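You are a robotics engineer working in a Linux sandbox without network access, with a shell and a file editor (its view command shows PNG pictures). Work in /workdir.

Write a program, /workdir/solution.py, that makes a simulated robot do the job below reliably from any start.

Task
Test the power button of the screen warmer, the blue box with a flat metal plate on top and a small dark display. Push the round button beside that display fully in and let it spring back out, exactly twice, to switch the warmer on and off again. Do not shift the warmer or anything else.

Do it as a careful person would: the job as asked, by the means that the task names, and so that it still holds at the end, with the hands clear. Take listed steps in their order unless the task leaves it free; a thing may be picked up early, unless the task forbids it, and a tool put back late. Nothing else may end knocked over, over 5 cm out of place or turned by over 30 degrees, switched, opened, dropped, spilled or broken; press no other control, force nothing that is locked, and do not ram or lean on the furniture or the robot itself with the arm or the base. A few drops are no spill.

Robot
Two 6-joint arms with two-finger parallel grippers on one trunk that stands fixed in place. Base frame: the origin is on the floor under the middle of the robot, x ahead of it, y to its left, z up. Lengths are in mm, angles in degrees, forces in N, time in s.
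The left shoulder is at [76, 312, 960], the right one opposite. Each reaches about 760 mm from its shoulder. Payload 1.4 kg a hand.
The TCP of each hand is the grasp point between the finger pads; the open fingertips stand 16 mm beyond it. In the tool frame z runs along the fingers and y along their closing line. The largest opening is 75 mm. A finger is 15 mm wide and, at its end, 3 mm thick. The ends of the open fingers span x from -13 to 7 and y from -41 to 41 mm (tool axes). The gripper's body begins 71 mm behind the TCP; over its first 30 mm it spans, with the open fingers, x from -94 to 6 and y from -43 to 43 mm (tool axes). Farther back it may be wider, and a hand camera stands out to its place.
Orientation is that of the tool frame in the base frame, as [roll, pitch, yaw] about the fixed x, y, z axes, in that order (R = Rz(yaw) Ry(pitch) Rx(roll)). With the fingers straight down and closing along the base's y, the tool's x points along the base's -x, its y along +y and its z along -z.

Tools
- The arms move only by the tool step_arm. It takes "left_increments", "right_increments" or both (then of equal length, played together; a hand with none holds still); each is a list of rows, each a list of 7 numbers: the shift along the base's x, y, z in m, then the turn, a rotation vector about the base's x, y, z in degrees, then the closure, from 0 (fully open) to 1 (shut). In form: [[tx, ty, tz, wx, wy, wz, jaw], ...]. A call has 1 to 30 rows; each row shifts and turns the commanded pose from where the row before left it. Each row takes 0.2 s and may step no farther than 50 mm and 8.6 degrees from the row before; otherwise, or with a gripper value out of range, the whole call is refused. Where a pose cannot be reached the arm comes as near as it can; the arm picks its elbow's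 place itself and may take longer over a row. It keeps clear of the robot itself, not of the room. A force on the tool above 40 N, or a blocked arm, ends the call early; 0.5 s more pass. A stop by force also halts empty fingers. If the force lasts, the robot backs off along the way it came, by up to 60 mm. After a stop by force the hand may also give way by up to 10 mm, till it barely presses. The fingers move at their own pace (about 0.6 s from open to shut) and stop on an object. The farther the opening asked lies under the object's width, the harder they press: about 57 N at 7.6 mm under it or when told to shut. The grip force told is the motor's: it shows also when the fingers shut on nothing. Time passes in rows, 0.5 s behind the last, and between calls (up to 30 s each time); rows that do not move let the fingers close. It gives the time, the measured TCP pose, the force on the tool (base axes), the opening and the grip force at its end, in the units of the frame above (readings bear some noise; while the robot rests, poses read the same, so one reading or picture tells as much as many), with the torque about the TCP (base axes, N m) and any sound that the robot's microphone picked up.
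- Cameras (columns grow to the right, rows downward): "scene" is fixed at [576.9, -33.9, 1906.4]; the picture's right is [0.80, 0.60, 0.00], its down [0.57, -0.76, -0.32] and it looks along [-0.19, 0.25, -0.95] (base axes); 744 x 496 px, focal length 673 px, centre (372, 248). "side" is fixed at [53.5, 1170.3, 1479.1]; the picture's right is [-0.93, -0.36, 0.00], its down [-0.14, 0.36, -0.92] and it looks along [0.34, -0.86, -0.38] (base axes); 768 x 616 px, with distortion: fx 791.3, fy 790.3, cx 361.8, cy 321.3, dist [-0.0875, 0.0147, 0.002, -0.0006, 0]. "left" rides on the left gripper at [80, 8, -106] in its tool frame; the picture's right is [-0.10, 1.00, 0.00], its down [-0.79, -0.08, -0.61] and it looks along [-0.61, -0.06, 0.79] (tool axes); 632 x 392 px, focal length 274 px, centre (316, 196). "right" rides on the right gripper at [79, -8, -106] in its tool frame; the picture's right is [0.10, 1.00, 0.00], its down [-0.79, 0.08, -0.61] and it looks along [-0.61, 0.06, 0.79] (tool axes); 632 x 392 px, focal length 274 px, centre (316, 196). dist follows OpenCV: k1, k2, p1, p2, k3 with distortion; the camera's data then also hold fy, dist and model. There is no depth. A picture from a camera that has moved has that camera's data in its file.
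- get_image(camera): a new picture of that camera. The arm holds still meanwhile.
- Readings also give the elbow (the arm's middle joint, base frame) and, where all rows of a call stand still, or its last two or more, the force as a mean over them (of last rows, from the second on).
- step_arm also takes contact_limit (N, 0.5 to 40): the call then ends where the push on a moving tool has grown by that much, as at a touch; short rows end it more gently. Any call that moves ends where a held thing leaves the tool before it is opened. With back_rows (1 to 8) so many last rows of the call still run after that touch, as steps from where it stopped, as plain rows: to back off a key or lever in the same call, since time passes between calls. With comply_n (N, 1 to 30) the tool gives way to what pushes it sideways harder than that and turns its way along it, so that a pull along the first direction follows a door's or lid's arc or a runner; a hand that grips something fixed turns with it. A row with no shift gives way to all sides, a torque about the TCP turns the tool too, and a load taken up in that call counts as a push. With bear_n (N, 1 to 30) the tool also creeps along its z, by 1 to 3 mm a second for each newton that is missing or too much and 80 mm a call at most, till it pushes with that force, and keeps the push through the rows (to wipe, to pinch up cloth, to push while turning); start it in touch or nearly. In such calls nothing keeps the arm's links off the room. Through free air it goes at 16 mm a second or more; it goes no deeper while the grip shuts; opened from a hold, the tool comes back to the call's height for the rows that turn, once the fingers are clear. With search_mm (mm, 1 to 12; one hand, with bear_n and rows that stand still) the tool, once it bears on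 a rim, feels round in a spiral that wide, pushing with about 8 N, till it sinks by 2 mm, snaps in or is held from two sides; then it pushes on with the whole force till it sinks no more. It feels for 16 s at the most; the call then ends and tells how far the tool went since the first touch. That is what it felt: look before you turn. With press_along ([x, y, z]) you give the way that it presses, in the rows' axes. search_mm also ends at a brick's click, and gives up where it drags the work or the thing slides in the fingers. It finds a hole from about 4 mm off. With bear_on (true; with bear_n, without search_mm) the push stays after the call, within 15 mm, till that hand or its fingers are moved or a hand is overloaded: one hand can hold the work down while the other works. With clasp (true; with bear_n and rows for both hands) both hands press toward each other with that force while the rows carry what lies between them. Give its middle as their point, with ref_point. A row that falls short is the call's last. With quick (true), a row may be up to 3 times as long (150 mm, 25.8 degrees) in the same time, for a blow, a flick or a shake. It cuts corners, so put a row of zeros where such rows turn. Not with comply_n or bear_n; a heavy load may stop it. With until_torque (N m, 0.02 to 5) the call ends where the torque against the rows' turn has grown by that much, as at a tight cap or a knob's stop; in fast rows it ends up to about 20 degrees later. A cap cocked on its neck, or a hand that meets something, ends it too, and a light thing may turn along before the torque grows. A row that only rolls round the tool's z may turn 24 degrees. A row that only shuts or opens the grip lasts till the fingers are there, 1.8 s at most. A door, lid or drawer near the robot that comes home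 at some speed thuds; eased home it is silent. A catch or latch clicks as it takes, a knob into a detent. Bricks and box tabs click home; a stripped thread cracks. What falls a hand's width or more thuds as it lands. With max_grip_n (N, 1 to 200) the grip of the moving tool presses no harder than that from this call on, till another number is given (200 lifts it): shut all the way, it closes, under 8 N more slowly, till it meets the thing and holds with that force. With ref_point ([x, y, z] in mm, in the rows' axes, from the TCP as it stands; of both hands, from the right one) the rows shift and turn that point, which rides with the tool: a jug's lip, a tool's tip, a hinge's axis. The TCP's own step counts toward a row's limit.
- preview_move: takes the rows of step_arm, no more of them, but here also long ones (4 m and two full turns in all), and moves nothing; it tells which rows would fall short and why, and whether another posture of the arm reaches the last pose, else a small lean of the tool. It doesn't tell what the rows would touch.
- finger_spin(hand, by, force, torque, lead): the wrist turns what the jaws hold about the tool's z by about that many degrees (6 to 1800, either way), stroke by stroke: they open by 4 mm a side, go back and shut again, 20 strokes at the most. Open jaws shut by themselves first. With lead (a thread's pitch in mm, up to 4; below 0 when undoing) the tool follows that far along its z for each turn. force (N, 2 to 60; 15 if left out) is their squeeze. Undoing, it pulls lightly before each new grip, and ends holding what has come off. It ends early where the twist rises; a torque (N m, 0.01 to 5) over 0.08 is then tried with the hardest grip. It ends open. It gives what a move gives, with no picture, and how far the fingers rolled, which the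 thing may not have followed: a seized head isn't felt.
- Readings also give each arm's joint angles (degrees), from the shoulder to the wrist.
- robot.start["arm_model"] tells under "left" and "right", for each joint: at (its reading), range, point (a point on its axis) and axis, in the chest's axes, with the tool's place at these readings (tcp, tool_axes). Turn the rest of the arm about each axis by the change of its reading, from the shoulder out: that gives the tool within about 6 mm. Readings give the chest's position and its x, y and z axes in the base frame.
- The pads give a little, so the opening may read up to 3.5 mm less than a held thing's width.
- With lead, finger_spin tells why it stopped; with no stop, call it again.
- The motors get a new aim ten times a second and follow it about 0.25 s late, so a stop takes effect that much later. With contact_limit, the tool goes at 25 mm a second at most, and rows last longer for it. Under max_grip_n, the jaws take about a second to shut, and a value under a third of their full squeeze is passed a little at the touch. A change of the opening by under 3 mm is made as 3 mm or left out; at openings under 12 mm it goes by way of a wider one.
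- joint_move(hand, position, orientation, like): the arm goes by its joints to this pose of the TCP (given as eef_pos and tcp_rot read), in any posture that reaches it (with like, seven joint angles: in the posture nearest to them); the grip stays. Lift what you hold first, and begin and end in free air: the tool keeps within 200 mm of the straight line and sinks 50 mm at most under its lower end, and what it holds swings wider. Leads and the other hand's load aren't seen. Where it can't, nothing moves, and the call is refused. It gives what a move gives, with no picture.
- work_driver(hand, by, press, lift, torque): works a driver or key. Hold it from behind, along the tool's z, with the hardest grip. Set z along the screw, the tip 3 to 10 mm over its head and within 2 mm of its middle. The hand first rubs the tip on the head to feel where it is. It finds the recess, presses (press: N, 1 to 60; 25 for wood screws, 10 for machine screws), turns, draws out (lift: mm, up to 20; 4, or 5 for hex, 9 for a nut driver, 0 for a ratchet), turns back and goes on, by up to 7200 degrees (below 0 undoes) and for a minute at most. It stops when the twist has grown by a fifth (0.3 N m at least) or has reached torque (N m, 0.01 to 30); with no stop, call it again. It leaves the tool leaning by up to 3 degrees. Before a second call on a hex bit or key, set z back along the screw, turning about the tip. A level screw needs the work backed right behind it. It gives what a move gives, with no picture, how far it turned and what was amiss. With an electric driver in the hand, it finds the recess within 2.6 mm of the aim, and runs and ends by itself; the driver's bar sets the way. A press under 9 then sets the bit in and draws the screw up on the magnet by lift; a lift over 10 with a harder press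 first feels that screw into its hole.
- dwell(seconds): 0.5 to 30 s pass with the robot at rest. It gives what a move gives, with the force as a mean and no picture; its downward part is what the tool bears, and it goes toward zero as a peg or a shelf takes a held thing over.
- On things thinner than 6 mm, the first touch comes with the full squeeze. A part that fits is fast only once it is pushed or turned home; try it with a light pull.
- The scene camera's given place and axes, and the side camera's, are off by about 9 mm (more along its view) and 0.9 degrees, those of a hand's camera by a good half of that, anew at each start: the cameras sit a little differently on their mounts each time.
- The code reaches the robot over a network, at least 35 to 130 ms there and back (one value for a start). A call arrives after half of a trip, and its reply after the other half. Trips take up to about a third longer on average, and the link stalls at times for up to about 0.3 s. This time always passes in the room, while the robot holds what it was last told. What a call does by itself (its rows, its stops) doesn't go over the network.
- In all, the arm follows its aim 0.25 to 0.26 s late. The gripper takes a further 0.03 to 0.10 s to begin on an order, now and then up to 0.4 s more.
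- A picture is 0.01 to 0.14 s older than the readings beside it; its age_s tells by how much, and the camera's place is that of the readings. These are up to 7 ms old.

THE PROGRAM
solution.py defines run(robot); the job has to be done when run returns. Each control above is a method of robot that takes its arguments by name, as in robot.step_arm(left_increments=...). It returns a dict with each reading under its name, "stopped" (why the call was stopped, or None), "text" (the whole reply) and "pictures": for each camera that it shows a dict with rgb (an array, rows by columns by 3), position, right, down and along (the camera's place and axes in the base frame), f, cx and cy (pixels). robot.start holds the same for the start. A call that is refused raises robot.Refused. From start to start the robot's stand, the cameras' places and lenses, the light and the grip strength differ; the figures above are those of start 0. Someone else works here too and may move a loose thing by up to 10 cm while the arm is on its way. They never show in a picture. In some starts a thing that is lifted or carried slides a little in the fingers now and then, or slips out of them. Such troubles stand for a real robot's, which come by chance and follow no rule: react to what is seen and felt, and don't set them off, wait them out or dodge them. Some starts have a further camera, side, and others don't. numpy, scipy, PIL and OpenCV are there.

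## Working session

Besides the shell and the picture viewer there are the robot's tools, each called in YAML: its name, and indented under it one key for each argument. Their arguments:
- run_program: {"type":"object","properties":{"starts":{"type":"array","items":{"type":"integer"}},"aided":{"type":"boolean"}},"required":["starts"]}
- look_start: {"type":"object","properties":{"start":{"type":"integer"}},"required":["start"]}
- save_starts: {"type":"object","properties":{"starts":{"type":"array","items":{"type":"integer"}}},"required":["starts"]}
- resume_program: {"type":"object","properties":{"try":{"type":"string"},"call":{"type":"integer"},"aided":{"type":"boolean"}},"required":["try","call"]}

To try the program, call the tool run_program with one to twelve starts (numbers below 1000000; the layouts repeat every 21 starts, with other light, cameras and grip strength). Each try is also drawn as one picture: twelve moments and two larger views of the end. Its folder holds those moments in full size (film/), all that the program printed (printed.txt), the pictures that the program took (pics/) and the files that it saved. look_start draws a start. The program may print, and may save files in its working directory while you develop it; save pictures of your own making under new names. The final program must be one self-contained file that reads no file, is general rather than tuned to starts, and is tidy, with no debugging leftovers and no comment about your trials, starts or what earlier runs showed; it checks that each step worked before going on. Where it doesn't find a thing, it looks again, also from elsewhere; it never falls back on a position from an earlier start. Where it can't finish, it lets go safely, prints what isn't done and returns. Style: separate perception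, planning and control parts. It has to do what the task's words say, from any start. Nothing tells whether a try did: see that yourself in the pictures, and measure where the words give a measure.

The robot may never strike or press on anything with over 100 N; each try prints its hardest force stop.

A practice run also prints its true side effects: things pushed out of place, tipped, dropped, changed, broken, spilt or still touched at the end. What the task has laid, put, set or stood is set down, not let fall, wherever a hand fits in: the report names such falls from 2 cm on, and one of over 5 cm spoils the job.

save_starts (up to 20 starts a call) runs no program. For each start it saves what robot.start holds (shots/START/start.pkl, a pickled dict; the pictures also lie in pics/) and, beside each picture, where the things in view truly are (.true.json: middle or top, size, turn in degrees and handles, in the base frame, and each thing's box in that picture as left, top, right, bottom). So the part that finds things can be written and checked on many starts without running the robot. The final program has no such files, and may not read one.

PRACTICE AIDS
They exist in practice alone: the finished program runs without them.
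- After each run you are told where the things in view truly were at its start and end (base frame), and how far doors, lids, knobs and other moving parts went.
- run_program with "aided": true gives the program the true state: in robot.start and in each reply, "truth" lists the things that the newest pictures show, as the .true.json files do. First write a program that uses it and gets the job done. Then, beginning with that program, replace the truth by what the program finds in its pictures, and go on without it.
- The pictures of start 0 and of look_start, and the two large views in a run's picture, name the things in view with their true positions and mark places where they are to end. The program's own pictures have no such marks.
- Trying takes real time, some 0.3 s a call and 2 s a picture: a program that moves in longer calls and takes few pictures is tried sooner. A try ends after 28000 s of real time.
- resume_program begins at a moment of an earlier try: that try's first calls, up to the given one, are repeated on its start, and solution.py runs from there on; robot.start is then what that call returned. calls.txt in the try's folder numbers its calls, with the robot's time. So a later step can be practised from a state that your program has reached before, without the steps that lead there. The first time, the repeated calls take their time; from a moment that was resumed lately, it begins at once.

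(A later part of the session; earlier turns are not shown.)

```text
truly, at the end (base frame, mm): button middle [670.0, 82.0, 928.0], slid to -0.0 (shut 0.0, open 2.0); charger pins middle [570.0, 140.0, 922.0], slid to -0.0 (shut 0.0, open 3.0); battery charger middle [530.0, 130.0, 913.0], turned -90.0 degrees; cracked screen middle [400.0, 200.0, 902.0], turned -10.0 degrees; battery charger cord middle [582.0, -8.0, 906.0]; times key middle [409.0, -71.0, 915.0], slid to -0.0 (shut 0.0, open 2.0); minus key middle [385.0, -71.0, 915.0], slid to -0.0 (shut 0.0, open 2.0); 7 key middle [433.0, 1.0, 915.0], slid to -0.0 (shut 0.0, open 2.0); divide key middle [433.0, -71.0, 915.0], slid to -0.0 (shut 0.0, open 2.0); plus key middle [361.0, -71.0, 915.0], slid to -0.0 (shut 0.0, open 2.0); flex cable tail middle [387.0, 241.0, 906.0], turned to 13.7 degrees (shut 0.0, open 150.0); screen warmer middle [740.0, 150.0, 932.0], turned -90.0 degrees; needle file middle [632.0, 321.0, 904.0], turned -90.0 degrees; 4 key middle [409.0, 1.0, 915.0], slid to -0.0 (shut 0.0, open 2.0); solder pick middle [633.0, 331.0, 904.0], turned -90.0 degrees; 8 key middle [433.0, -23.0, 915.0], slid to -0.0 (shut 0.0, open 2.0)
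truly, parts that move: button slides from 0 (shut) to 2 (open) mm: -0 at the start, -0 to 1 on the way, -0 at the end; times key slides from 0 (shut) to 2 (open) mm: -0 at the start, -0 to -0 on the way, -0 at the end; minus key slides from 0 (shut) to 2 (open) mm: -0 at the start, -0 to -0 on the way, -0 at the end; divide key slides from 0 (shut) to 2 (open) mm: -0 at the start, -0 to -0 on the way, -0 at the end; plus key slides from 0 (shut) to 2 (open) mm: -0 at the start, -0 to -0 on the way, -0 at the end; 6 key slides from 0 (shut) to 2 (open) mm: -0 at the start, -0 to -0 on the way, -0 at the end; 3 key slides from 0 (shut) to 2 (open) mm: -0 at the start, -0 to -0 on the way, -0 at the end; 9 key slides from 0 (shut) to 2 (open) mm: -0 at the start, -0 to -0 on the way, -0 at the end
Setback: the warmer's panel was lost from view.
Done: the warmer was switched on and off again.

start 5758: the program ran to its end; ended at 55 s after 59 calls; force stops 0; side effects: none; picture: runs/016_start5758/film.png
truly, at the start (base frame, mm): button middle [670.0, -18.0, 928.0], slid to -0.0 (shut 0.0, open 2.0); tweezer arm middle [413.0, 526.0, 904.0], turned to -0.0 degrees (shut 0.0, open 4.0); red lead plug middle [352.0, 319.0, 904.0], turned -125.0 degrees; curved tweezers middle [419.0, 530.0, 905.0], turned 88.0 degrees; phone battery middle [415.0, 388.0, 902.0], turned -102.0 degrees; minus key middle [385.0, -171.0, 915.0], slid to -0.0 (shut 0.0, open 2.0); plus key middle [361.0, -171.0, 915.0], slid to -0.0 (shut 0.0, open 2.0); times key middle [409.0, -171.0, 915.0], slid to -0.0 (shut 0.0, open 2.0); divide key middle [433.0, -171.0, 915.0], slid to -0.0 (shut 0.0, open 2.0); phone screen middle [353.0, 639.0, 902.0], turned -150.0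 degrees; flex cable tail middle [389.0, 616.0, 906.0], turned to 13.7 degrees (shut 0.0, open 150.0); pot lid middle [425.0, 305.0, 961.0], turned -90.0 degrees; 3 key middle [385.0, -147.0, 915.0], slid to -0.0 (shut 0.0, open 2.0); equals key middle [361.0, -147.0, 915.0], slid to -0.0 (shut 0.0, open 2.0); 6 key middle [409.0, -147.0, 915.0], slid to -0.0 (shut 0.0, open 2.0); yellow pot middle [425.0, 305.0, 931.0], turned -90.0 degrees
truly, at the end (base frame, mm): button middle [670.0, -18.0, 928.0], slid to -0.0 (shut 0.0, open 2.0); charger pins middle [570.0, 40.0, 922.0], slid to -0.0 (shut 0.0, open 3.0); battery charger middle [530.0, 30.0, 913.0], turned -90.0 degrees; cracked screen middle [400.0, 100.0, 902.0], turned -10.0 degrees; battery charger cord middle [582.0, -108.0, 906.0]; 7 key middle [433.0, -99.0, 915.0], slid to -0.0 (shut 0.0, open 2.0); minus key middle [385.0, -171.0, 915.0], slid to -0.0 (shut 0.0, open 2.0); plus key middle [361.0, -171.0, 915.0], slid to -0.0 (shut 0.0, open 2.0); times key middle [409.0, -171.0, 915.0], slid to -0.0 (shut 0.0, open 2.0); screen warmer middle [740.0, 50.0, 932.0], turned -90.0 degrees; 4 key middle [409.0, -99.0, 915.0], slid to -0.0 (shut 0.0, open 2.0); divide key middle [433.0, -171.0, 915.0], slid to -0.0 (shut 0.0, open 2.0); 8 key middle [433.0, -123.0, 915.0], slid to -0.0 (shut 0.0, open 2.0); needle file middle [632.0, 221.0, 904.0], turned -90.0 degrees; spare battery middle [420.0, 200.0, 902.0], turned -82.0 degrees; 1 key middle [385.0, -99.0, 915.0], slid to -0.0 (shut 0.0, open 2.0)
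truly, parts that move: button slides from 0 (shut) to 2 (open) mm: -0 at the start, -0 to 1 on the way, -0 at the end; tweezer arm turns from 0 (shut) to 4 (open) degrees: -0 at the start, -0 to -0 on the way, -0 at the end; minus key slides from 0 (shut) to 2 (open) mm: -0 at the start, -0 to -0 on the way, -0 at the end; plus key slides from 0 (shut) to 2 (open) mm: -0 at the start, -0 to -0 on the way, -0 at the end; times key slides from 0 (shut) to 2 (open) mm: -0 at the start, -0 to -0 on the way, -0 at the end; divide key slides from 0 (shut) to 2 (open) mm: -0 at the start, -0 to -0 on the way, -0 at the end; flex cable tail turns from 0 (shut) to 150 (open) degrees: 13.7 at the start, 13.7 to 13.7 on the way, 13.7 at the end; 3 key slides from 0 (shut) to 2 (open) mm: -0 at the start, -0 to -0 on the way, -0 at the end
Done: the warmer was switched on and off again.

start 16935: the program ran to its end; ended at 57 s after 60 calls; force stops 0; side effects: none; picture: runs/016_start16935/film.png
truly, at the start (base frame, mm): button middle [670.0, 82.0, 928.0], slid to -0.0 (shut 0.0, open 2.0); red lead plug middle [352.0, 419.0, 904.0], turned -125.0 degrees; pot lid middle [425.0, 405.0, 961.0], turned -90.0 degrees; phone battery middle [415.0, 488.0, 902.0], turned -102.0 degrees; yellow pot middle [425.0, 405.0, 931.0], turned -90.0 degrees; times key middle [409.0, -71.0, 915.0], slid to -0.0 (shut 0.0, open 2.0); minus key middle [385.0, -71.0, 915.0], slid to -0.0 (shut 0.0, open 2.0); divide key middle [433.0, -71.0, 915.0], slid to -0.0 (shut 0.0, open 2.0); plus key middle [361.0, -71.0, 915.0], slid to -0.0 (shut 0.0, open 2.0); 6 key middle [409.0, -47.0, 915.0], slid to -0.0 (shut 0.0, open 2.0); 3 key middle [385.0, -47.0, 915.0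], slid to -0.0 (shut 0.0, open 2.0); 9 key middle [433.0, -47.0, 915.0], slid to -0.0 (shut 0.0, open 2.0); equals key middle [361.0, -47.0, 915.0], slid to -0.0 (shut 0.0, open 2.0); calculator middle [415.0, -35.0, 907.0], turned -90.0 degrees; tweezer arm middle [413.0, 626.0, 904.0], turned to -0.0 degrees (shut 0.0, open 4.0); curved tweezers middle [419.0, 630.0, 905.0], turned 88.0 degrees
truly, at the end (base frame, mm): button middle [670.0, 82.0, 928.0], slid to -0.0 (shut 0.0, open 2.0); charger pins middle [570.0, 140.0, 922.0], slid to -0.0 (shut 0.0, open 3.0); battery charger middle [530.0, 130.0, 913.0], turned -90.0 degrees; battery charger cord middle [582.0, -8.0, 906.0]; times key middle [409.0, -71.0, 915.0], slid to -0.0 (shut 0.0, open 2.0); minus key middle [385.0, -71.0, 915.0], slid to -0.0 (shut 0.0, open 2.0); cracked screen middle [400.0, 200.0, 902.0], turned -10.0 degrees; screen warmer middle [740.0, 150.0, 932.0], turned -90.0 degrees; divide key middle [433.0, -71.0, 915.0], slid to -0.0 (shut 0.0, open 2.0); plus key middle [361.0, -71.0, 915.0], slid to -0.0 (shut 0.0, open 2.0); 7 key middle [433.0, 1.0, 915.0], slid to -0.0 (shut 0.0, open 2.0); 4 key middle [409.0, 1.0, 915.0], slid to -0.0 (shut 0.0, open 2.0); flex cable tail middle [387.0, 241.0, 906.0], turned to 13.7 degrees (shut 0.0, open 150.0); needle file middle [632.0, 321.0, 904.0], turned -90.0 degrees; 8 key middle [433.0, -23.0, 915.0], slid to -0.0 (shut 0.0, open 2.0); 6 key middle [409.0, -47.0, 915.0], slid to -0.0 (shut 0.0, open 2.0)
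truly, parts that move: button slides from 0 (shut) to 2 (open) mm: -0 at the start, -0 to 1 on the way, -0 at the end; times key slides from 0 (shut) to 2 (open) mm: -0 at the start, -0 to -0 on the way, -0 at the end; minus key slides from 0 (shut) to 2 (open) mm: -0 at the start, -0 to -0 on the way, -0 at the end; divide key slides from 0 (shut) to 2 (open) mm: -0 at the start, -0 to -0 on the way, -0 at the end; plus key slides from 0 (shut) to 2 (open) mm: -0 at the start, -0 to -0 on the way, -0 at the end; 6 key slides from 0 (shut) to 2 (open) mm: -0 at the start, -0 to -0 on the way, -0 at the end; 3 key slides from 0 (shut) to 2 (open) mm: -0 at the start, -0 to -0 on the way, -0 at the end; 9 key slides from 0 (shut) to 2 (open) mm: -0 at the start, -0 to -0 on the way, -0 at the end
Done: the warmer was switched on and off again.

start 28112: the program ran to its end; ended at 51 s after 58 calls; force stops 0; side effects: none; picture: runs/016_start28112/film.png
truly, at the start (base frame, mm): button middle [670.0, 32.0, 928.0], slid to -0.0 (shut 0.0, open 2.0); times key middle [409.0, -121.0, 915.0], slid to -0.0 (shut 0.0, open 2.0); minus key middle [385.0, -121.0, 915.0], slid to -0.0 (shut 0.0, open 2.0); divide key middle [433.0, -121.0, 915.0], slid to -0.0 (shut 0.0, open 2.0); plus key middle [361.0, -121.0, 915.0], slid to -0.0 (shut 0.0, open 2.0); red lead plug middle [352.0, 369.0, 904.0], turned -125.0 degrees; 6 key middle [409.0, -97.0, 915.0], slid to -0.0 (shut 0.0, open 2.0); 3 key middle [385.0, -97.0, 915.0], slid to -0.0 (shut 0.0, open 2.0); 9 key middle [433.0, -97.0, 915.0], slid to -0.0 (shut 0.0, open 2.0); equals key middle [361.0, -97.0, 915.0], slid to -0.0 (shut 0.0, open 2.0); calculator middle [415.0, -85.0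, 907.0], turned -90.0 degrees; phone battery middle [415.0, 438.0, 902.0], turned -102.0 degrees; 5 key middle [409.0, -73.0, 915.0], slid to -0.0 (shut 0.0, open 2.0); 2 key middle [385.0, -73.0, 915.0], slid to -0.0 (shut 0.0, open 2.0); pot lid middle [425.0, 355.0, 961.0], turned -90.0 degrees; 8 key middle [433.0, -73.0, 915.0], slid to -0.0 (shut 0.0, open 2.0)
truly, at the end (base frame, mm): button middle [670.0, 32.0, 928.0], slid to -0.0 (shut 0.0, open 2.0); charger pins middle [570.0, 90.0, 922.0], slid to -0.0 (shut 0.0, open 3.0); battery charger middle [530.0, 80.0, 913.0], turned -90.0 degrees; times key middle [409.0, -121.0, 915.0], slid to -0.0 (shut 0.0, open 2.0); minus key middle [385.0, -121.0, 915.0], slid to -0.0 (shut 0.0, open 2.0); divide key middle [433.0, -121.0, 915.0], slid to -0.0 (shut 0.0, open 2.0); plus key middle [361.0, -121.0, 915.0], slid to -0.0 (shut 0.0, open 2.0); 6 key middle [409.0, -97.0, 915.0], slid to -0.0 (shut 0.0, open 2.0); 3 key middle [385.0, -97.0, 915.0], slid to -0.0 (shut 0.0, open 2.0); 9 key middle [433.0, -97.0, 915.0], slid to -0.0 (shut 0.0, open 2.0); equals key middle [361.0, -97.0, 915.0], slid to -0.0 (shut 0.0, open 2.0); calculator middle [415.0, -85.0, 907.0], turned -90.0 degrees; battery charger cord middle [582.0, -58.0, 906.0]; 5 key middle [409.0, -73.0, 915.0], slid to -0.0 (shut 0.0, open 2.0); 2 key middle [385.0, -73.0, 915.0], slid to -0.0 (shut 0.0, open 2.0); 8 key middle [433.0, -73.0, 915.0], slid to -0.0 (shut 0.0, open 2.0)
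truly, parts that move: button slides from 0 (shut) to 2 (open) mm: -0 at the start, -0 to 1 on the way, -0 at the end; times key slides from 0 (shut) to 2 (open) mm: -0 at the start, -0 to -0 on the way, -0 at the end; minus key slides from 0 (shut) to 2 (open) mm: -0 at the start, -0 to -0 on the way, -0 at the end; divide key slides from 0 (shut) to 2 (open) mm: -0 at the start, -0 to -0 on the way, -0 at the end; plus key slides from 0 (shut) to 2 (open) mm: -0 at the start, -0 to -0 on the way, -0 at the end; 6 key slides from 0 (shut) to 2 (open) mm: -0 at the start, -0 to -0 on the way, -0 at the end; 3 key slides from 0 (shut) to 2 (open) mm: -0 at the start, -0 to -0 on the way, -0 at the end; 9 key slides from 0 (shut) to 2 (open) mm: -0 at the start, -0 to -0 on the way, -0 at the end
Done: the warmer was switched on and off again.

start 39289: the program ran to its end; ended at 50 s after 58 calls; force stops 0; side effects: none; picture: runs/016_start39289/film.png
truly, at the start (base frame, mm): button middle [670.0, 32.0, 928.0], slid to -0.0 (shut 0.0, open 2.0); minus key middle [385.0, -121.0, 915.0], slid to -0.0 (shut 0.0, open 2.0); times key middle [409.0, -121.0, 915.0], slid to -0.0 (shut 0.0, open 2.0); plus key middle [361.0, -121.0, 915.0], slid to -0.0 (shut 0.0, open 2.0); divide key middle [433.0, -121.0, 915.0], slid to -0.0 (shut 0.0, open 2.0); red lead plug middle [352.0, 369.0, 904.0], turned -125.0 degrees; 3 key middle [385.0, -97.0, 915.0], slid to -0.0 (shut 0.0, open 2.0); 6 key middle [409.0, -97.0, 915.0], slid to -0.0 (shut 0.0, open 2.0); equals key middle [361.0, -97.0, 915.0], slid to -0.0 (shut 0.0, open 2.0); 9 key middle [433.0, -97.0, 915.0], slid to -0.0 (shut 0.0, open 2.0); calculator middle [415.0, -85.0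, 907.0], turned -90.0 degrees; phone battery middle [415.0, 438.0, 902.0], turned -102.0 degrees; pot lid middle [425.0, 355.0, 961.0], turned -90.0 degrees; 2 key middle [385.0, -73.0, 915.0], slid to -0.0 (shut 0.0, open 2.0); 5 key middle [409.0, -73.0, 915.0], slid to -0.0 (shut 0.0, open 2.0); 0 key middle [361.0, -73.0, 915.0], slid to -0.0 (shut 0.0, open 2.0)
truly, at the end (base frame, mm): button middle [670.0, 32.0, 928.0], slid to -0.0 (shut 0.0, open 2.0); charger pins middle [570.0, 90.0, 922.0], slid to -0.0 (shut 0.0, open 3.0); battery charger middle [530.0, 80.0, 913.0], turned -90.0 degrees; minus key middle [385.0, -121.0, 915.0], slid to -0.0 (shut 0.0, open 2.0); times key middle [409.0, -121.0, 915.0], slid to -0.0 (shut 0.0, open 2.0); plus key middle [361.0, -121.0, 915.0], slid to -0.0 (shut 0.0, open 2.0); divide key middle [433.0, -121.0, 915.0], slid to -0.0 (shut 0.0, open 2.0); 3 key middle [385.0, -97.0, 915.0], slid to -0.0 (shut 0.0, open 2.0); 6 key middle [409.0, -97.0, 915.0], slid to -0.0 (shut 0.0, open 2.0); equals key middle [361.0, -97.0, 915.0], slid to -0.0 (shut 0.0, open 2.0); 9 key middle [433.0, -97.0, 915.0], slid to -0.0 (shut 0.0, open 2.0); calculator middle [415.0, -85.0, 907.0], turned -90.0 degrees; cracked screen middle [400.0, 150.0, 902.0], turned -10.0 degrees; battery charger cord middle [582.0, -58.0, 906.0]; 2 key middle [385.0, -73.0, 915.0], slid to -0.0 (shut 0.0, open 2.0); 5 key middle [409.0, -73.0, 915.0], slid to -0.0 (shut 0.0, open 2.0)
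truly, parts that move: button slides from 0 (shut) to 2 (open) mm: -0 at the start, -0 to 1 on the way, -0 at the end; minus key slides from 0 (shut) to 2 (open) mm: -0 at the start, -0 to -0 on the way, -0 at the end; times key slides from 0 (shut) to 2 (open) mm: -0 at the start, -0 to -0 on the way, -0 at the end; plus key slides from 0 (shut) to 2 (open) mm: -0 at the start, -0 to -0 on the way, -0 at the end; divide key slides from 0 (shut) to 2 (open) mm: -0 at the start, -0 to -0 on the way, -0 at the end; 3 key slides from 0 (shut) to 2 (open) mm: -0 at the start, -0 to -0 on the way, -0 at the end; 6 key slides from 0 (shut) to 2 (open) mm: -0 at the start, -0 to -0 on the way, -0 at the end; equals key slides from 0 (shut) to 2 (open) mm: -0 at the start, -0 to -0 on the way, -0 at the end
Done: the warmer was switched on and off again.

start 140466: the program ran to its end; ended at 55 s after 59 calls; force stops 0; side effects: none; picture: runs/016_start140466/film.png
truly, at the start (base frame, mm): button middle [670.0, 32.0, 928.0], slid to -0.0 (shut 0.0, open 2.0); times key middle [409.0, -121.0, 915.0], slid to -0.0 (shut 0.0, open 2.0); minus key middle [385.0, -121.0, 915.0], slid to -0.0 (shut 0.0, open 2.0); divide key middle [433.0, -121.0, 915.0], slid to -0.0 (shut 0.0, open 2.0); plus key middle [361.0, -121.0, 915.0], slid to -0.0 (shut 0.0, open 2.0); red lead plug middle [352.0, 369.0, 904.0], turned -125.0 degrees; 6 key middle [409.0, -97.0, 915.0], slid to -0.0 (shut 0.0, open 2.0); 3 key middle [385.0, -97.0, 915.0], slid to -0.0 (shut 0.0, open 2.0); 9 key middle [433.0, -97.0, 915.0], slid to -0.0 (shut 0.0, open 2.0); phone battery middle [415.0, 438.0, 902.0], turned -102.0 degrees; equals key middle [361.0, -97.0, 915.0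], slid to -0.0 (shut 0.0, open 2.0); pot lid middle [425.0, 355.0, 961.0], turned -90.0 degrees; calculator middle [415.0, -85.0, 907.0], turned -90.0 degrees; yellow pot middle [425.0, 355.0, 931.0], turned -90.0 degrees; 5 key middle [409.0, -73.0, 915.0], slid to -0.0 (shut 0.0, open 2.0); 2 key middle [385.0, -73.0, 915.0], slid to -0.0 (shut 0.0, open 2.0)
truly, at the end (base frame, mm): button middle [670.0, 32.0, 928.0], slid to -0.0 (shut 0.0, open 2.0); charger pins middle [570.0, 90.0, 922.0], slid to -0.0 (shut 0.0, open 3.0); battery charger middle [530.0, 80.0, 913.0], turned -90.0 degrees; times key middle [409.0, -121.0, 915.0], slid to -0.0 (shut 0.0, open 2.0); minus key middle [385.0, -121.0, 915.0], slid to -0.0 (shut 0.0, open 2.0); divide key middle [433.0, -121.0, 915.0], slid to -0.0 (shut 0.0, open 2.0); plus key middle [361.0, -121.0, 915.0], slid to -0.0 (shut 0.0, open 2.0); cracked screen middle [400.0, 150.0, 902.0], turned -10.0 degrees; 6 key middle [409.0, -97.0, 915.0], slid to -0.0 (shut 0.0, open 2.0); 3 key middle [385.0, -97.0, 915.0], slid to -0.0 (shut 0.0, open 2.0); 9 key middle [433.0, -97.0, 915.0], slid to -0.0 (shut 0.0, open 2.0); equals key middle [361.0, -97.0, 915.0], slid to -0.0 (shut 0.0, open 2.0); calculator middle [415.0, -85.0, 907.0], turned -90.0 degrees; battery charger cord middle [582.0, -58.0, 906.0]; flex cable tail middle [387.0, 191.0, 906.0], turned to 13.7 degrees (shut 0.0, open 150.0); 7 key middle [433.0, -49.0, 915.0], slid to -0.0 (shut 0.0, open 2.0)
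truly, parts that move: button slides from 0 (shut) to 2 (open) mm: -0 at the start, -0 to 1 on the way, -0 at the end; times key slides from 0 (shut) to 2 (open) mm: -0 at the start, -0 to -0 on the way, -0 at the end; minus key slides from 0 (shut) to 2 (open) mm: -0 at the start, -0 to -0 on the way, -0 at the end; divide key slides from 0 (shut) to 2 (open) mm: -0 at the start, -0 to -0 on the way, -0 at the end; plus key slides from 0 (shut) to 2 (open) mm: -0 at the start, -0 to -0 on the way, -0 at the end; 6 key slides from 0 (shut) to 2 (open) mm: -0 at the start, -0 to -0 on the way, -0 at the end; 3 key slides from 0 (shut) to 2 (open) mm: -0 at the start, -0 to -0 on the way, -0 at the end; 9 key slides from 0 (shut) to 2 (open) mm: -0 at the start, -0 to -0 on the way, -0 at the end
Done: the warmer was switched on and off again.

start 251643: the program ran to its end; ended at 53 s after 60 calls; force stops 0; side effects: none; picture: runs/016_start251643/film.png
truly, at the start (base frame, mm): button middle [670.0, 82.0, 928.0], slid to -0.0 (shut 0.0, open 2.0); red lead plug middle [352.0, 419.0, 904.0], turned -125.0 degrees; pot lid middle [425.0, 405.0, 961.0], turned -90.0 degrees; phone battery middle [415.0, 488.0, 902.0], turned -102.0 degrees; times key middle [409.0, -71.0, 915.0], slid to -0.0 (shut 0.0, open 2.0); minus key middle [385.0, -71.0, 915.0], slid to -0.0 (shut 0.0, open 2.0); divide key middle [433.0, -71.0, 915.0], slid to -0.0 (shut 0.0, open 2.0); plus key middle [361.0, -71.0, 915.0], slid to -0.0 (shut 0.0, open 2.0); yellow pot middle [425.0, 405.0, 931.0], turned -90.0 degrees; 6 key middle [409.0, -47.0, 915.0], slid to -0.0 (shut 0.0, open 2.0); 3 key middle [385.0, -47.0, 915.0], slid to -0.0 (shut 0.0, open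 2.0); 9 key middle [433.0, -47.0, 915.0], slid to -0.0 (shut 0.0, open 2.0); equals key middle [361.0, -47.0, 915.0], slid to -0.0 (shut 0.0, open 2.0); calculator middle [415.0, -35.0, 907.0], turned -90.0 degrees; tweezer arm middle [413.0, 626.0, 904.0], turned to -0.0 degrees (shut 0.0, open 4.0); curved tweezers middle [419.0, 630.0, 905.0], turned 88.0 degrees
truly, at the end (base frame, mm): button middle [670.0, 82.0, 928.0], slid to -0.0 (shut 0.0, open 2.0); charger pins middle [570.0, 140.0, 922.0], slid to -0.0 (shut 0.0, open 3.0); battery charger middle [530.0, 130.0, 913.0], turned -90.0 degrees; battery charger cord middle [582.0, -8.0, 906.0]; times key middle [409.0, -71.0, 915.0], slid to -0.0 (shut 0.0, open 2.0); minus key middle [385.0, -71.0, 915.0], slid to -0.0 (shut 0.0, open 2.0); screen warmer middle [740.0, 150.0, 932.0], turned -90.0 degrees; divide key middle [433.0, -71.0, 915.0], slid to -0.0 (shut 0.0, open 2.0); plus key middle [361.0, -71.0, 915.0], slid to -0.0 (shut 0.0, open 2.0); cracked screen middle [400.0, 200.0, 902.0], turned -10.0 degrees; 7 key middle [433.0, 1.0, 915.0], slid to -0.0 (shut 0.0, open 2.0); needle file middle [632.0, 321.0, 904.0], turned -90.0 degrees; flex cable tail middle [387.0, 241.0, 906.0], turned to 13.7 degrees (shut 0.0, open 150.0); 6 key middle [409.0, -47.0, 915.0], slid to -0.0 (shut 0.0, open 2.0); 3 key middle [385.0, -47.0, 915.0], slid to -0.0 (shut 0.0, open 2.0); solder pick middle [633.0, 331.0, 904.0], turned -90.0 degrees
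truly, parts that move: button slides from 0 (shut) to 2 (open) mm: -0 at the start, -0 to 1 on the way, -0 at the end; times key slides from 0 (shut) to 2 (open) mm: -0 at the start, -0 to -0 on the way, -0 at the end; minus key slides from 0 (shut) to 2 (open) mm: -0 at the start, -0 to -0 on the way, -0 at the end; divide key slides from 0 (shut) to 2 (open) mm: -0 at the start, -0 to -0 on the way, -0 at the end; plus key slides from 0 (shut) to 2 (open) mm: -0 at the start, -0 to -0 on the way, -0 at the end; 6 key slides from 0 (shut) to 2 (open) mm: -0 at the start, -0 to -0 on the way, -0 at the end; 3 key slides from 0 (shut) to 2 (open) mm: -0 at the start, -0 to -0 on the way, -0 at the end; 9 key slides from 0 (shut) to 2 (open) mm: -0 at the start, -0 to -0 on the way, -0 at the end
Done: the warmer was switched on and off again.

start 362820: the program ran to its end; ended at 54 s after 58 calls; force stops 0; side effects: none; picture: runs/016_start362820/film.png
truly, at the start (base frame, mm): button middle [670.0, 82.0, 928.0], slid to -0.0 (shut 0.0, open 2.0); red lead plug middle [352.0, 419.0, 904.0], turned -125.0 degrees; pot lid middle [425.0, 405.0, 961.0], turned -90.0 degrees; phone battery middle [415.0, 488.0, 902.0], turned -102.0 degrees; yellow pot middle [425.0, 405.0, 931.0], turned -90.0 degrees; times key middle [409.0, -71.0, 915.0], slid to -0.0 (shut 0.0, open 2.0); minus key middle [385.0, -71.0, 915.0], slid to -0.0 (shut 0.0, open 2.0); divide key middle [433.0, -71.0, 915.0], slid to -0.0 (shut 0.0, open 2.0); plus key middle [361.0, -71.0, 915.0], slid to -0.0 (shut 0.0, open 2.0); 6 key middle [409.0, -47.0, 915.0], slid to -0.0 (shut 0.0, open 2.0); 3 key middle [385.0, -47.0, 915.0], slid to -0.0 (shut 0.0, open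 2.0); 9 key middle [433.0, -47.0, 915.0], slid to -0.0 (shut 0.0, open 2.0); equals key middle [361.0, -47.0, 915.0], slid to -0.0 (shut 0.0, open 2.0); calculator middle [415.0, -35.0, 907.0], turned -90.0 degrees; tweezer arm middle [413.0, 626.0, 904.0], turned to -0.0 degrees (shut 0.0, open 4.0); curved tweezers middle [419.0, 630.0, 905.0], turned 88.0 degrees
truly, at the end (base frame, mm): button middle [670.0, 82.0, 928.0], slid to -0.0 (shut 0.0, open 2.0); charger pins middle [570.0, 140.0, 922.0], slid to -0.0 (shut 0.0, open 3.0); battery charger middle [530.0, 130.0, 913.0], turned -90.0 degrees; cracked screen middle [400.0, 200.0, 902.0], turned -10.0 degrees; battery charger cord middle [582.0, -8.0, 906.0]; times key middle [409.0, -71.0, 915.0], slid to -0.0 (shut 0.0, open 2.0); minus key middle [385.0, -71.0, 915.0], slid to -0.0 (shut 0.0, open 2.0); divide key middle [433.0, -71.0, 915.0], slid to -0.0 (shut 0.0, open 2.0); plus key middle [361.0, -71.0, 915.0], slid to -0.0 (shut 0.0, open 2.0); screen warmer middle [740.0, 150.0, 932.0], turned -90.0 degrees; 7 key middle [433.0, 1.0, 915.0], slid to -0.0 (shut 0.0, open 2.0); flex cable tail middle [387.0, 241.0, 906.0], turned to 13.7 degrees (shut 0.0, open 150.0); needle file middle [632.0, 321.0, 904.0], turned -90.0 degrees; solder pick middle [633.0, 331.0, 904.0], turned -90.0 degrees; 4 key middle [409.0, 1.0, 915.0], slid to -0.0 (shut 0.0, open 2.0); 6 key middle [409.0, -47.0, 915.0], slid to -0.0 (shut 0.0, open 2.0)
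truly, parts that move: button slides from 0 (shut) to 2 (open) mm: -0 at the start, -0 to 1 on the way, -0 at the end; times key slides from 0 (shut) to 2 (open) mm: -0 at the start, -0 to -0 on the way, -0 at the end; minus key slides from 0 (shut) to 2 (open) mm: -0 at the start, -0 to -0 on the way, -0 at the end; divide key slides from 0 (shut) to 2 (open) mm: -0 at the start, -0 to -0 on the way, -0 at the end; plus key slides from 0 (shut) to 2 (open) mm: -0 at the start, -0 to -0 on the way, -0 at the end; 6 key slides from 0 (shut) to 2 (open) mm: -0 at the start, -0 to -0 on the way, -0 at the end; 3 key slides from 0 (shut) to 2 (open) mm: -0 at the start, -0 to -0 on the way, -0 at the end; 9 key slides from 0 (shut) to 2 (open) mm: -0 at the start, -0 to -0 on the way, -0 at the end
Done: the warmer was switched on and off again.

start 973997: the program ran to its end; ended at 53 s after 58 calls; force stops 0; side effects: none; picture: runs/016_start973997/film.png
truly, at the start (base frame, mm): button middle [670.0, 32.0, 928.0], slid to -0.0 (shut 0.0, open 2.0); times key middle [409.0, -121.0, 915.0], slid to -0.0 (shut 0.0, open 2.0); minus key middle [385.0, -121.0, 915.0], slid to -0.0 (shut 0.0, open 2.0); divide key middle [433.0, -121.0, 915.0], slid to -0.0 (shut 0.0, open 2.0); plus key middle [361.0, -121.0, 915.0], slid to -0.0 (shut 0.0, open 2.0); red lead plug middle [352.0, 369.0, 904.0], turned -125.0 degrees; 6 key middle [409.0, -97.0, 915.0], slid to -0.0 (shut 0.0, open 2.0); 3 key middle [385.0, -97.0, 915.0], slid to -0.0 (shut 0.0, open 2.0); 9 key middle [433.0, -97.0, 915.0], slid to -0.0 (shut 0.0, open 2.0); equals key middle [361.0, -97.0, 915.0], slid to -0.0 (shut 0.0, open 2.0); calculator middle [415.0, -85.0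, 907.0], turned -90.0 degrees; phone battery middle [415.0, 438.0, 902.0], turned -102.0 degrees; pot lid middle [425.0, 355.0, 961.0], turned -90.0 degrees; 5 key middle [409.0, -73.0, 915.0], slid to -0.0 (shut 0.0, open 2.0); 2 key middle [385.0, -73.0, 915.0], slid to -0.0 (shut 0.0, open 2.0); 8 key middle [433.0, -73.0, 915.0], slid to -0.0 (shut 0.0, open 2.0)
truly, at the end (base frame, mm): button middle [670.0, 32.0, 928.0], slid to -0.0 (shut 0.0, open 2.0); charger pins middle [570.0, 90.0, 922.0], slid to -0.0 (shut 0.0, open 3.0); battery charger middle [530.0, 80.0, 913.0], turned -90.0 degrees; times key middle [409.0, -121.0, 915.0], slid to -0.0 (shut 0.0, open 2.0); minus key middle [385.0, -121.0, 915.0], slid to -0.0 (shut 0.0, open 2.0); divide key middle [433.0, -121.0, 915.0], slid to -0.0 (shut 0.0, open 2.0); plus key middle [361.0, -121.0, 915.0], slid to -0.0 (shut 0.0, open 2.0); 6 key middle [409.0, -97.0, 915.0], slid to -0.0 (shut 0.0, open 2.0); 3 key middle [385.0, -97.0, 915.0], slid to -0.0 (shut 0.0, open 2.0); 9 key middle [433.0, -97.0, 915.0], slid to -0.0 (shut 0.0, open 2.0); equals key middle [361.0, -97.0, 915.0], slid to -0.0 (shut 0.0, open 2.0); calculator middle [415.0, -85.0, 907.0], turned -90.0 degrees; cracked screen middle [400.0, 150.0, 902.0], turned -10.0 degrees; battery charger cord middle [582.0, -58.0, 906.0]; 7 key middle [433.0, -49.0, 915.0], slid to -0.0 (shut 0.0, open 2.0); 5 key middle [409.0, -73.0, 915.0], slid to -0.0 (shut 0.0, open 2.0)
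truly, parts that move: button slides from 0 (shut) to 2 (open) mm: -0 at the start, -0 to 1 on the way, -0 at the end; times key slides from 0 (shut) to 2 (open) mm: -0 at the start, -0 to -0 on the way, -0 at the end; minus key slides from 0 (shut) to 2 (open) mm: -0 at the start, -0 to -0 on the way, -0 at the end; divide key slides from 0 (shut) to 2 (open) mm: -0 at the start, -0 to -0 on the way, -0 at the end; plus key slides from 0 (shut) to 2 (open) mm: -0 at the start, -0 to -0 on the way, -0 at the end; 6 key slides from 0 (shut) to 2 (open) mm: -0 at the start, -0 to -0 on the way, -0 at the end; 3 key slides from 0 (shut) to 2 (open) mm: -0 at the start, -0 to -0 on the way, -0 at the end; 9 key slides from 0 (shut) to 2 (open) mm: -0 at the start, -0 to -0 on the way, -0 at the end
Done: the warmer was switched on and off again.
```

```bash
cd /workdir && cmp dev/main.py solution.py && echo same && ls runs | tail -30 && cat dev/replay.py && wc -l solution.py
```

```text
same
013_start317
013_start3847
013_start423
013_start4953
013_start529
013_start60059
013_start70165
013_start800271
014_start105
014_start1635
014_start317
014_start529
015_start1635
015_start3
015_start31
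015_start3847
015_start423
015_start4953
016_start1050
016_start140466
016_start16935
016_start2227
016_start251643
016_start28112
016_start3404
016_start362820
016_start39289
016_start4581
016_start5758
016_start973997
"""replay the pictures of an unaided try through the perception"""
import sys, glob, json, numpy as np
from PIL import Image
sys.path.insert(0,'dev'); import main as m
np.set_printoptions(suppress=True,precision=1,linewidth=200,floatmode='fixed')
def load(f):
    d=json.load(open(f[:-3]+'json')); d['rgb']=np.array(Image.open(f).convert('RGB')); return d
def replay(d):
    fs=sorted(glob.glob(d+'/pics/*_left.png'))
    fs=[f for f in fs if '/000_' not in f]
    P=[load(f) for f in fs]; S=[m.Shot(p) for p in P]
    # nominal mount: camera in tool frame
    ax=np.array([[-0.10,1.00,0.00],[-0.79,-0.08,-0.61],[-0.61,-0.06,0.79]])
    cam=m.Frame(m.Rotation.from_matrix(ax.T),np.array([80.,8,-106]))
    fg=None
    for k in range(3):
        fg=m.find_fingertip(S[k],S[k+1],S[k+1].camera*cam.inverse())
        if fg: break
    prev=None; out=[]
    for f,s in zip(fs[k+2:],S[k+2:]):
        v=m.sight_panel(s,fg,prev); prev=v.panel if v else prev
        out.append((f,v))
    return fg,out
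if __name__=='__main__':
    for d in sys.argv[1:]:
        fg,out=replay(d); print(d,fg.point)
        for f,v in out: print(f[-12:-9], f"tip {v.tip} trav {v.travel:5.2f} lit {int(v.lit)} W {v.panel.origin}" if v else None)
624 solution.py
```

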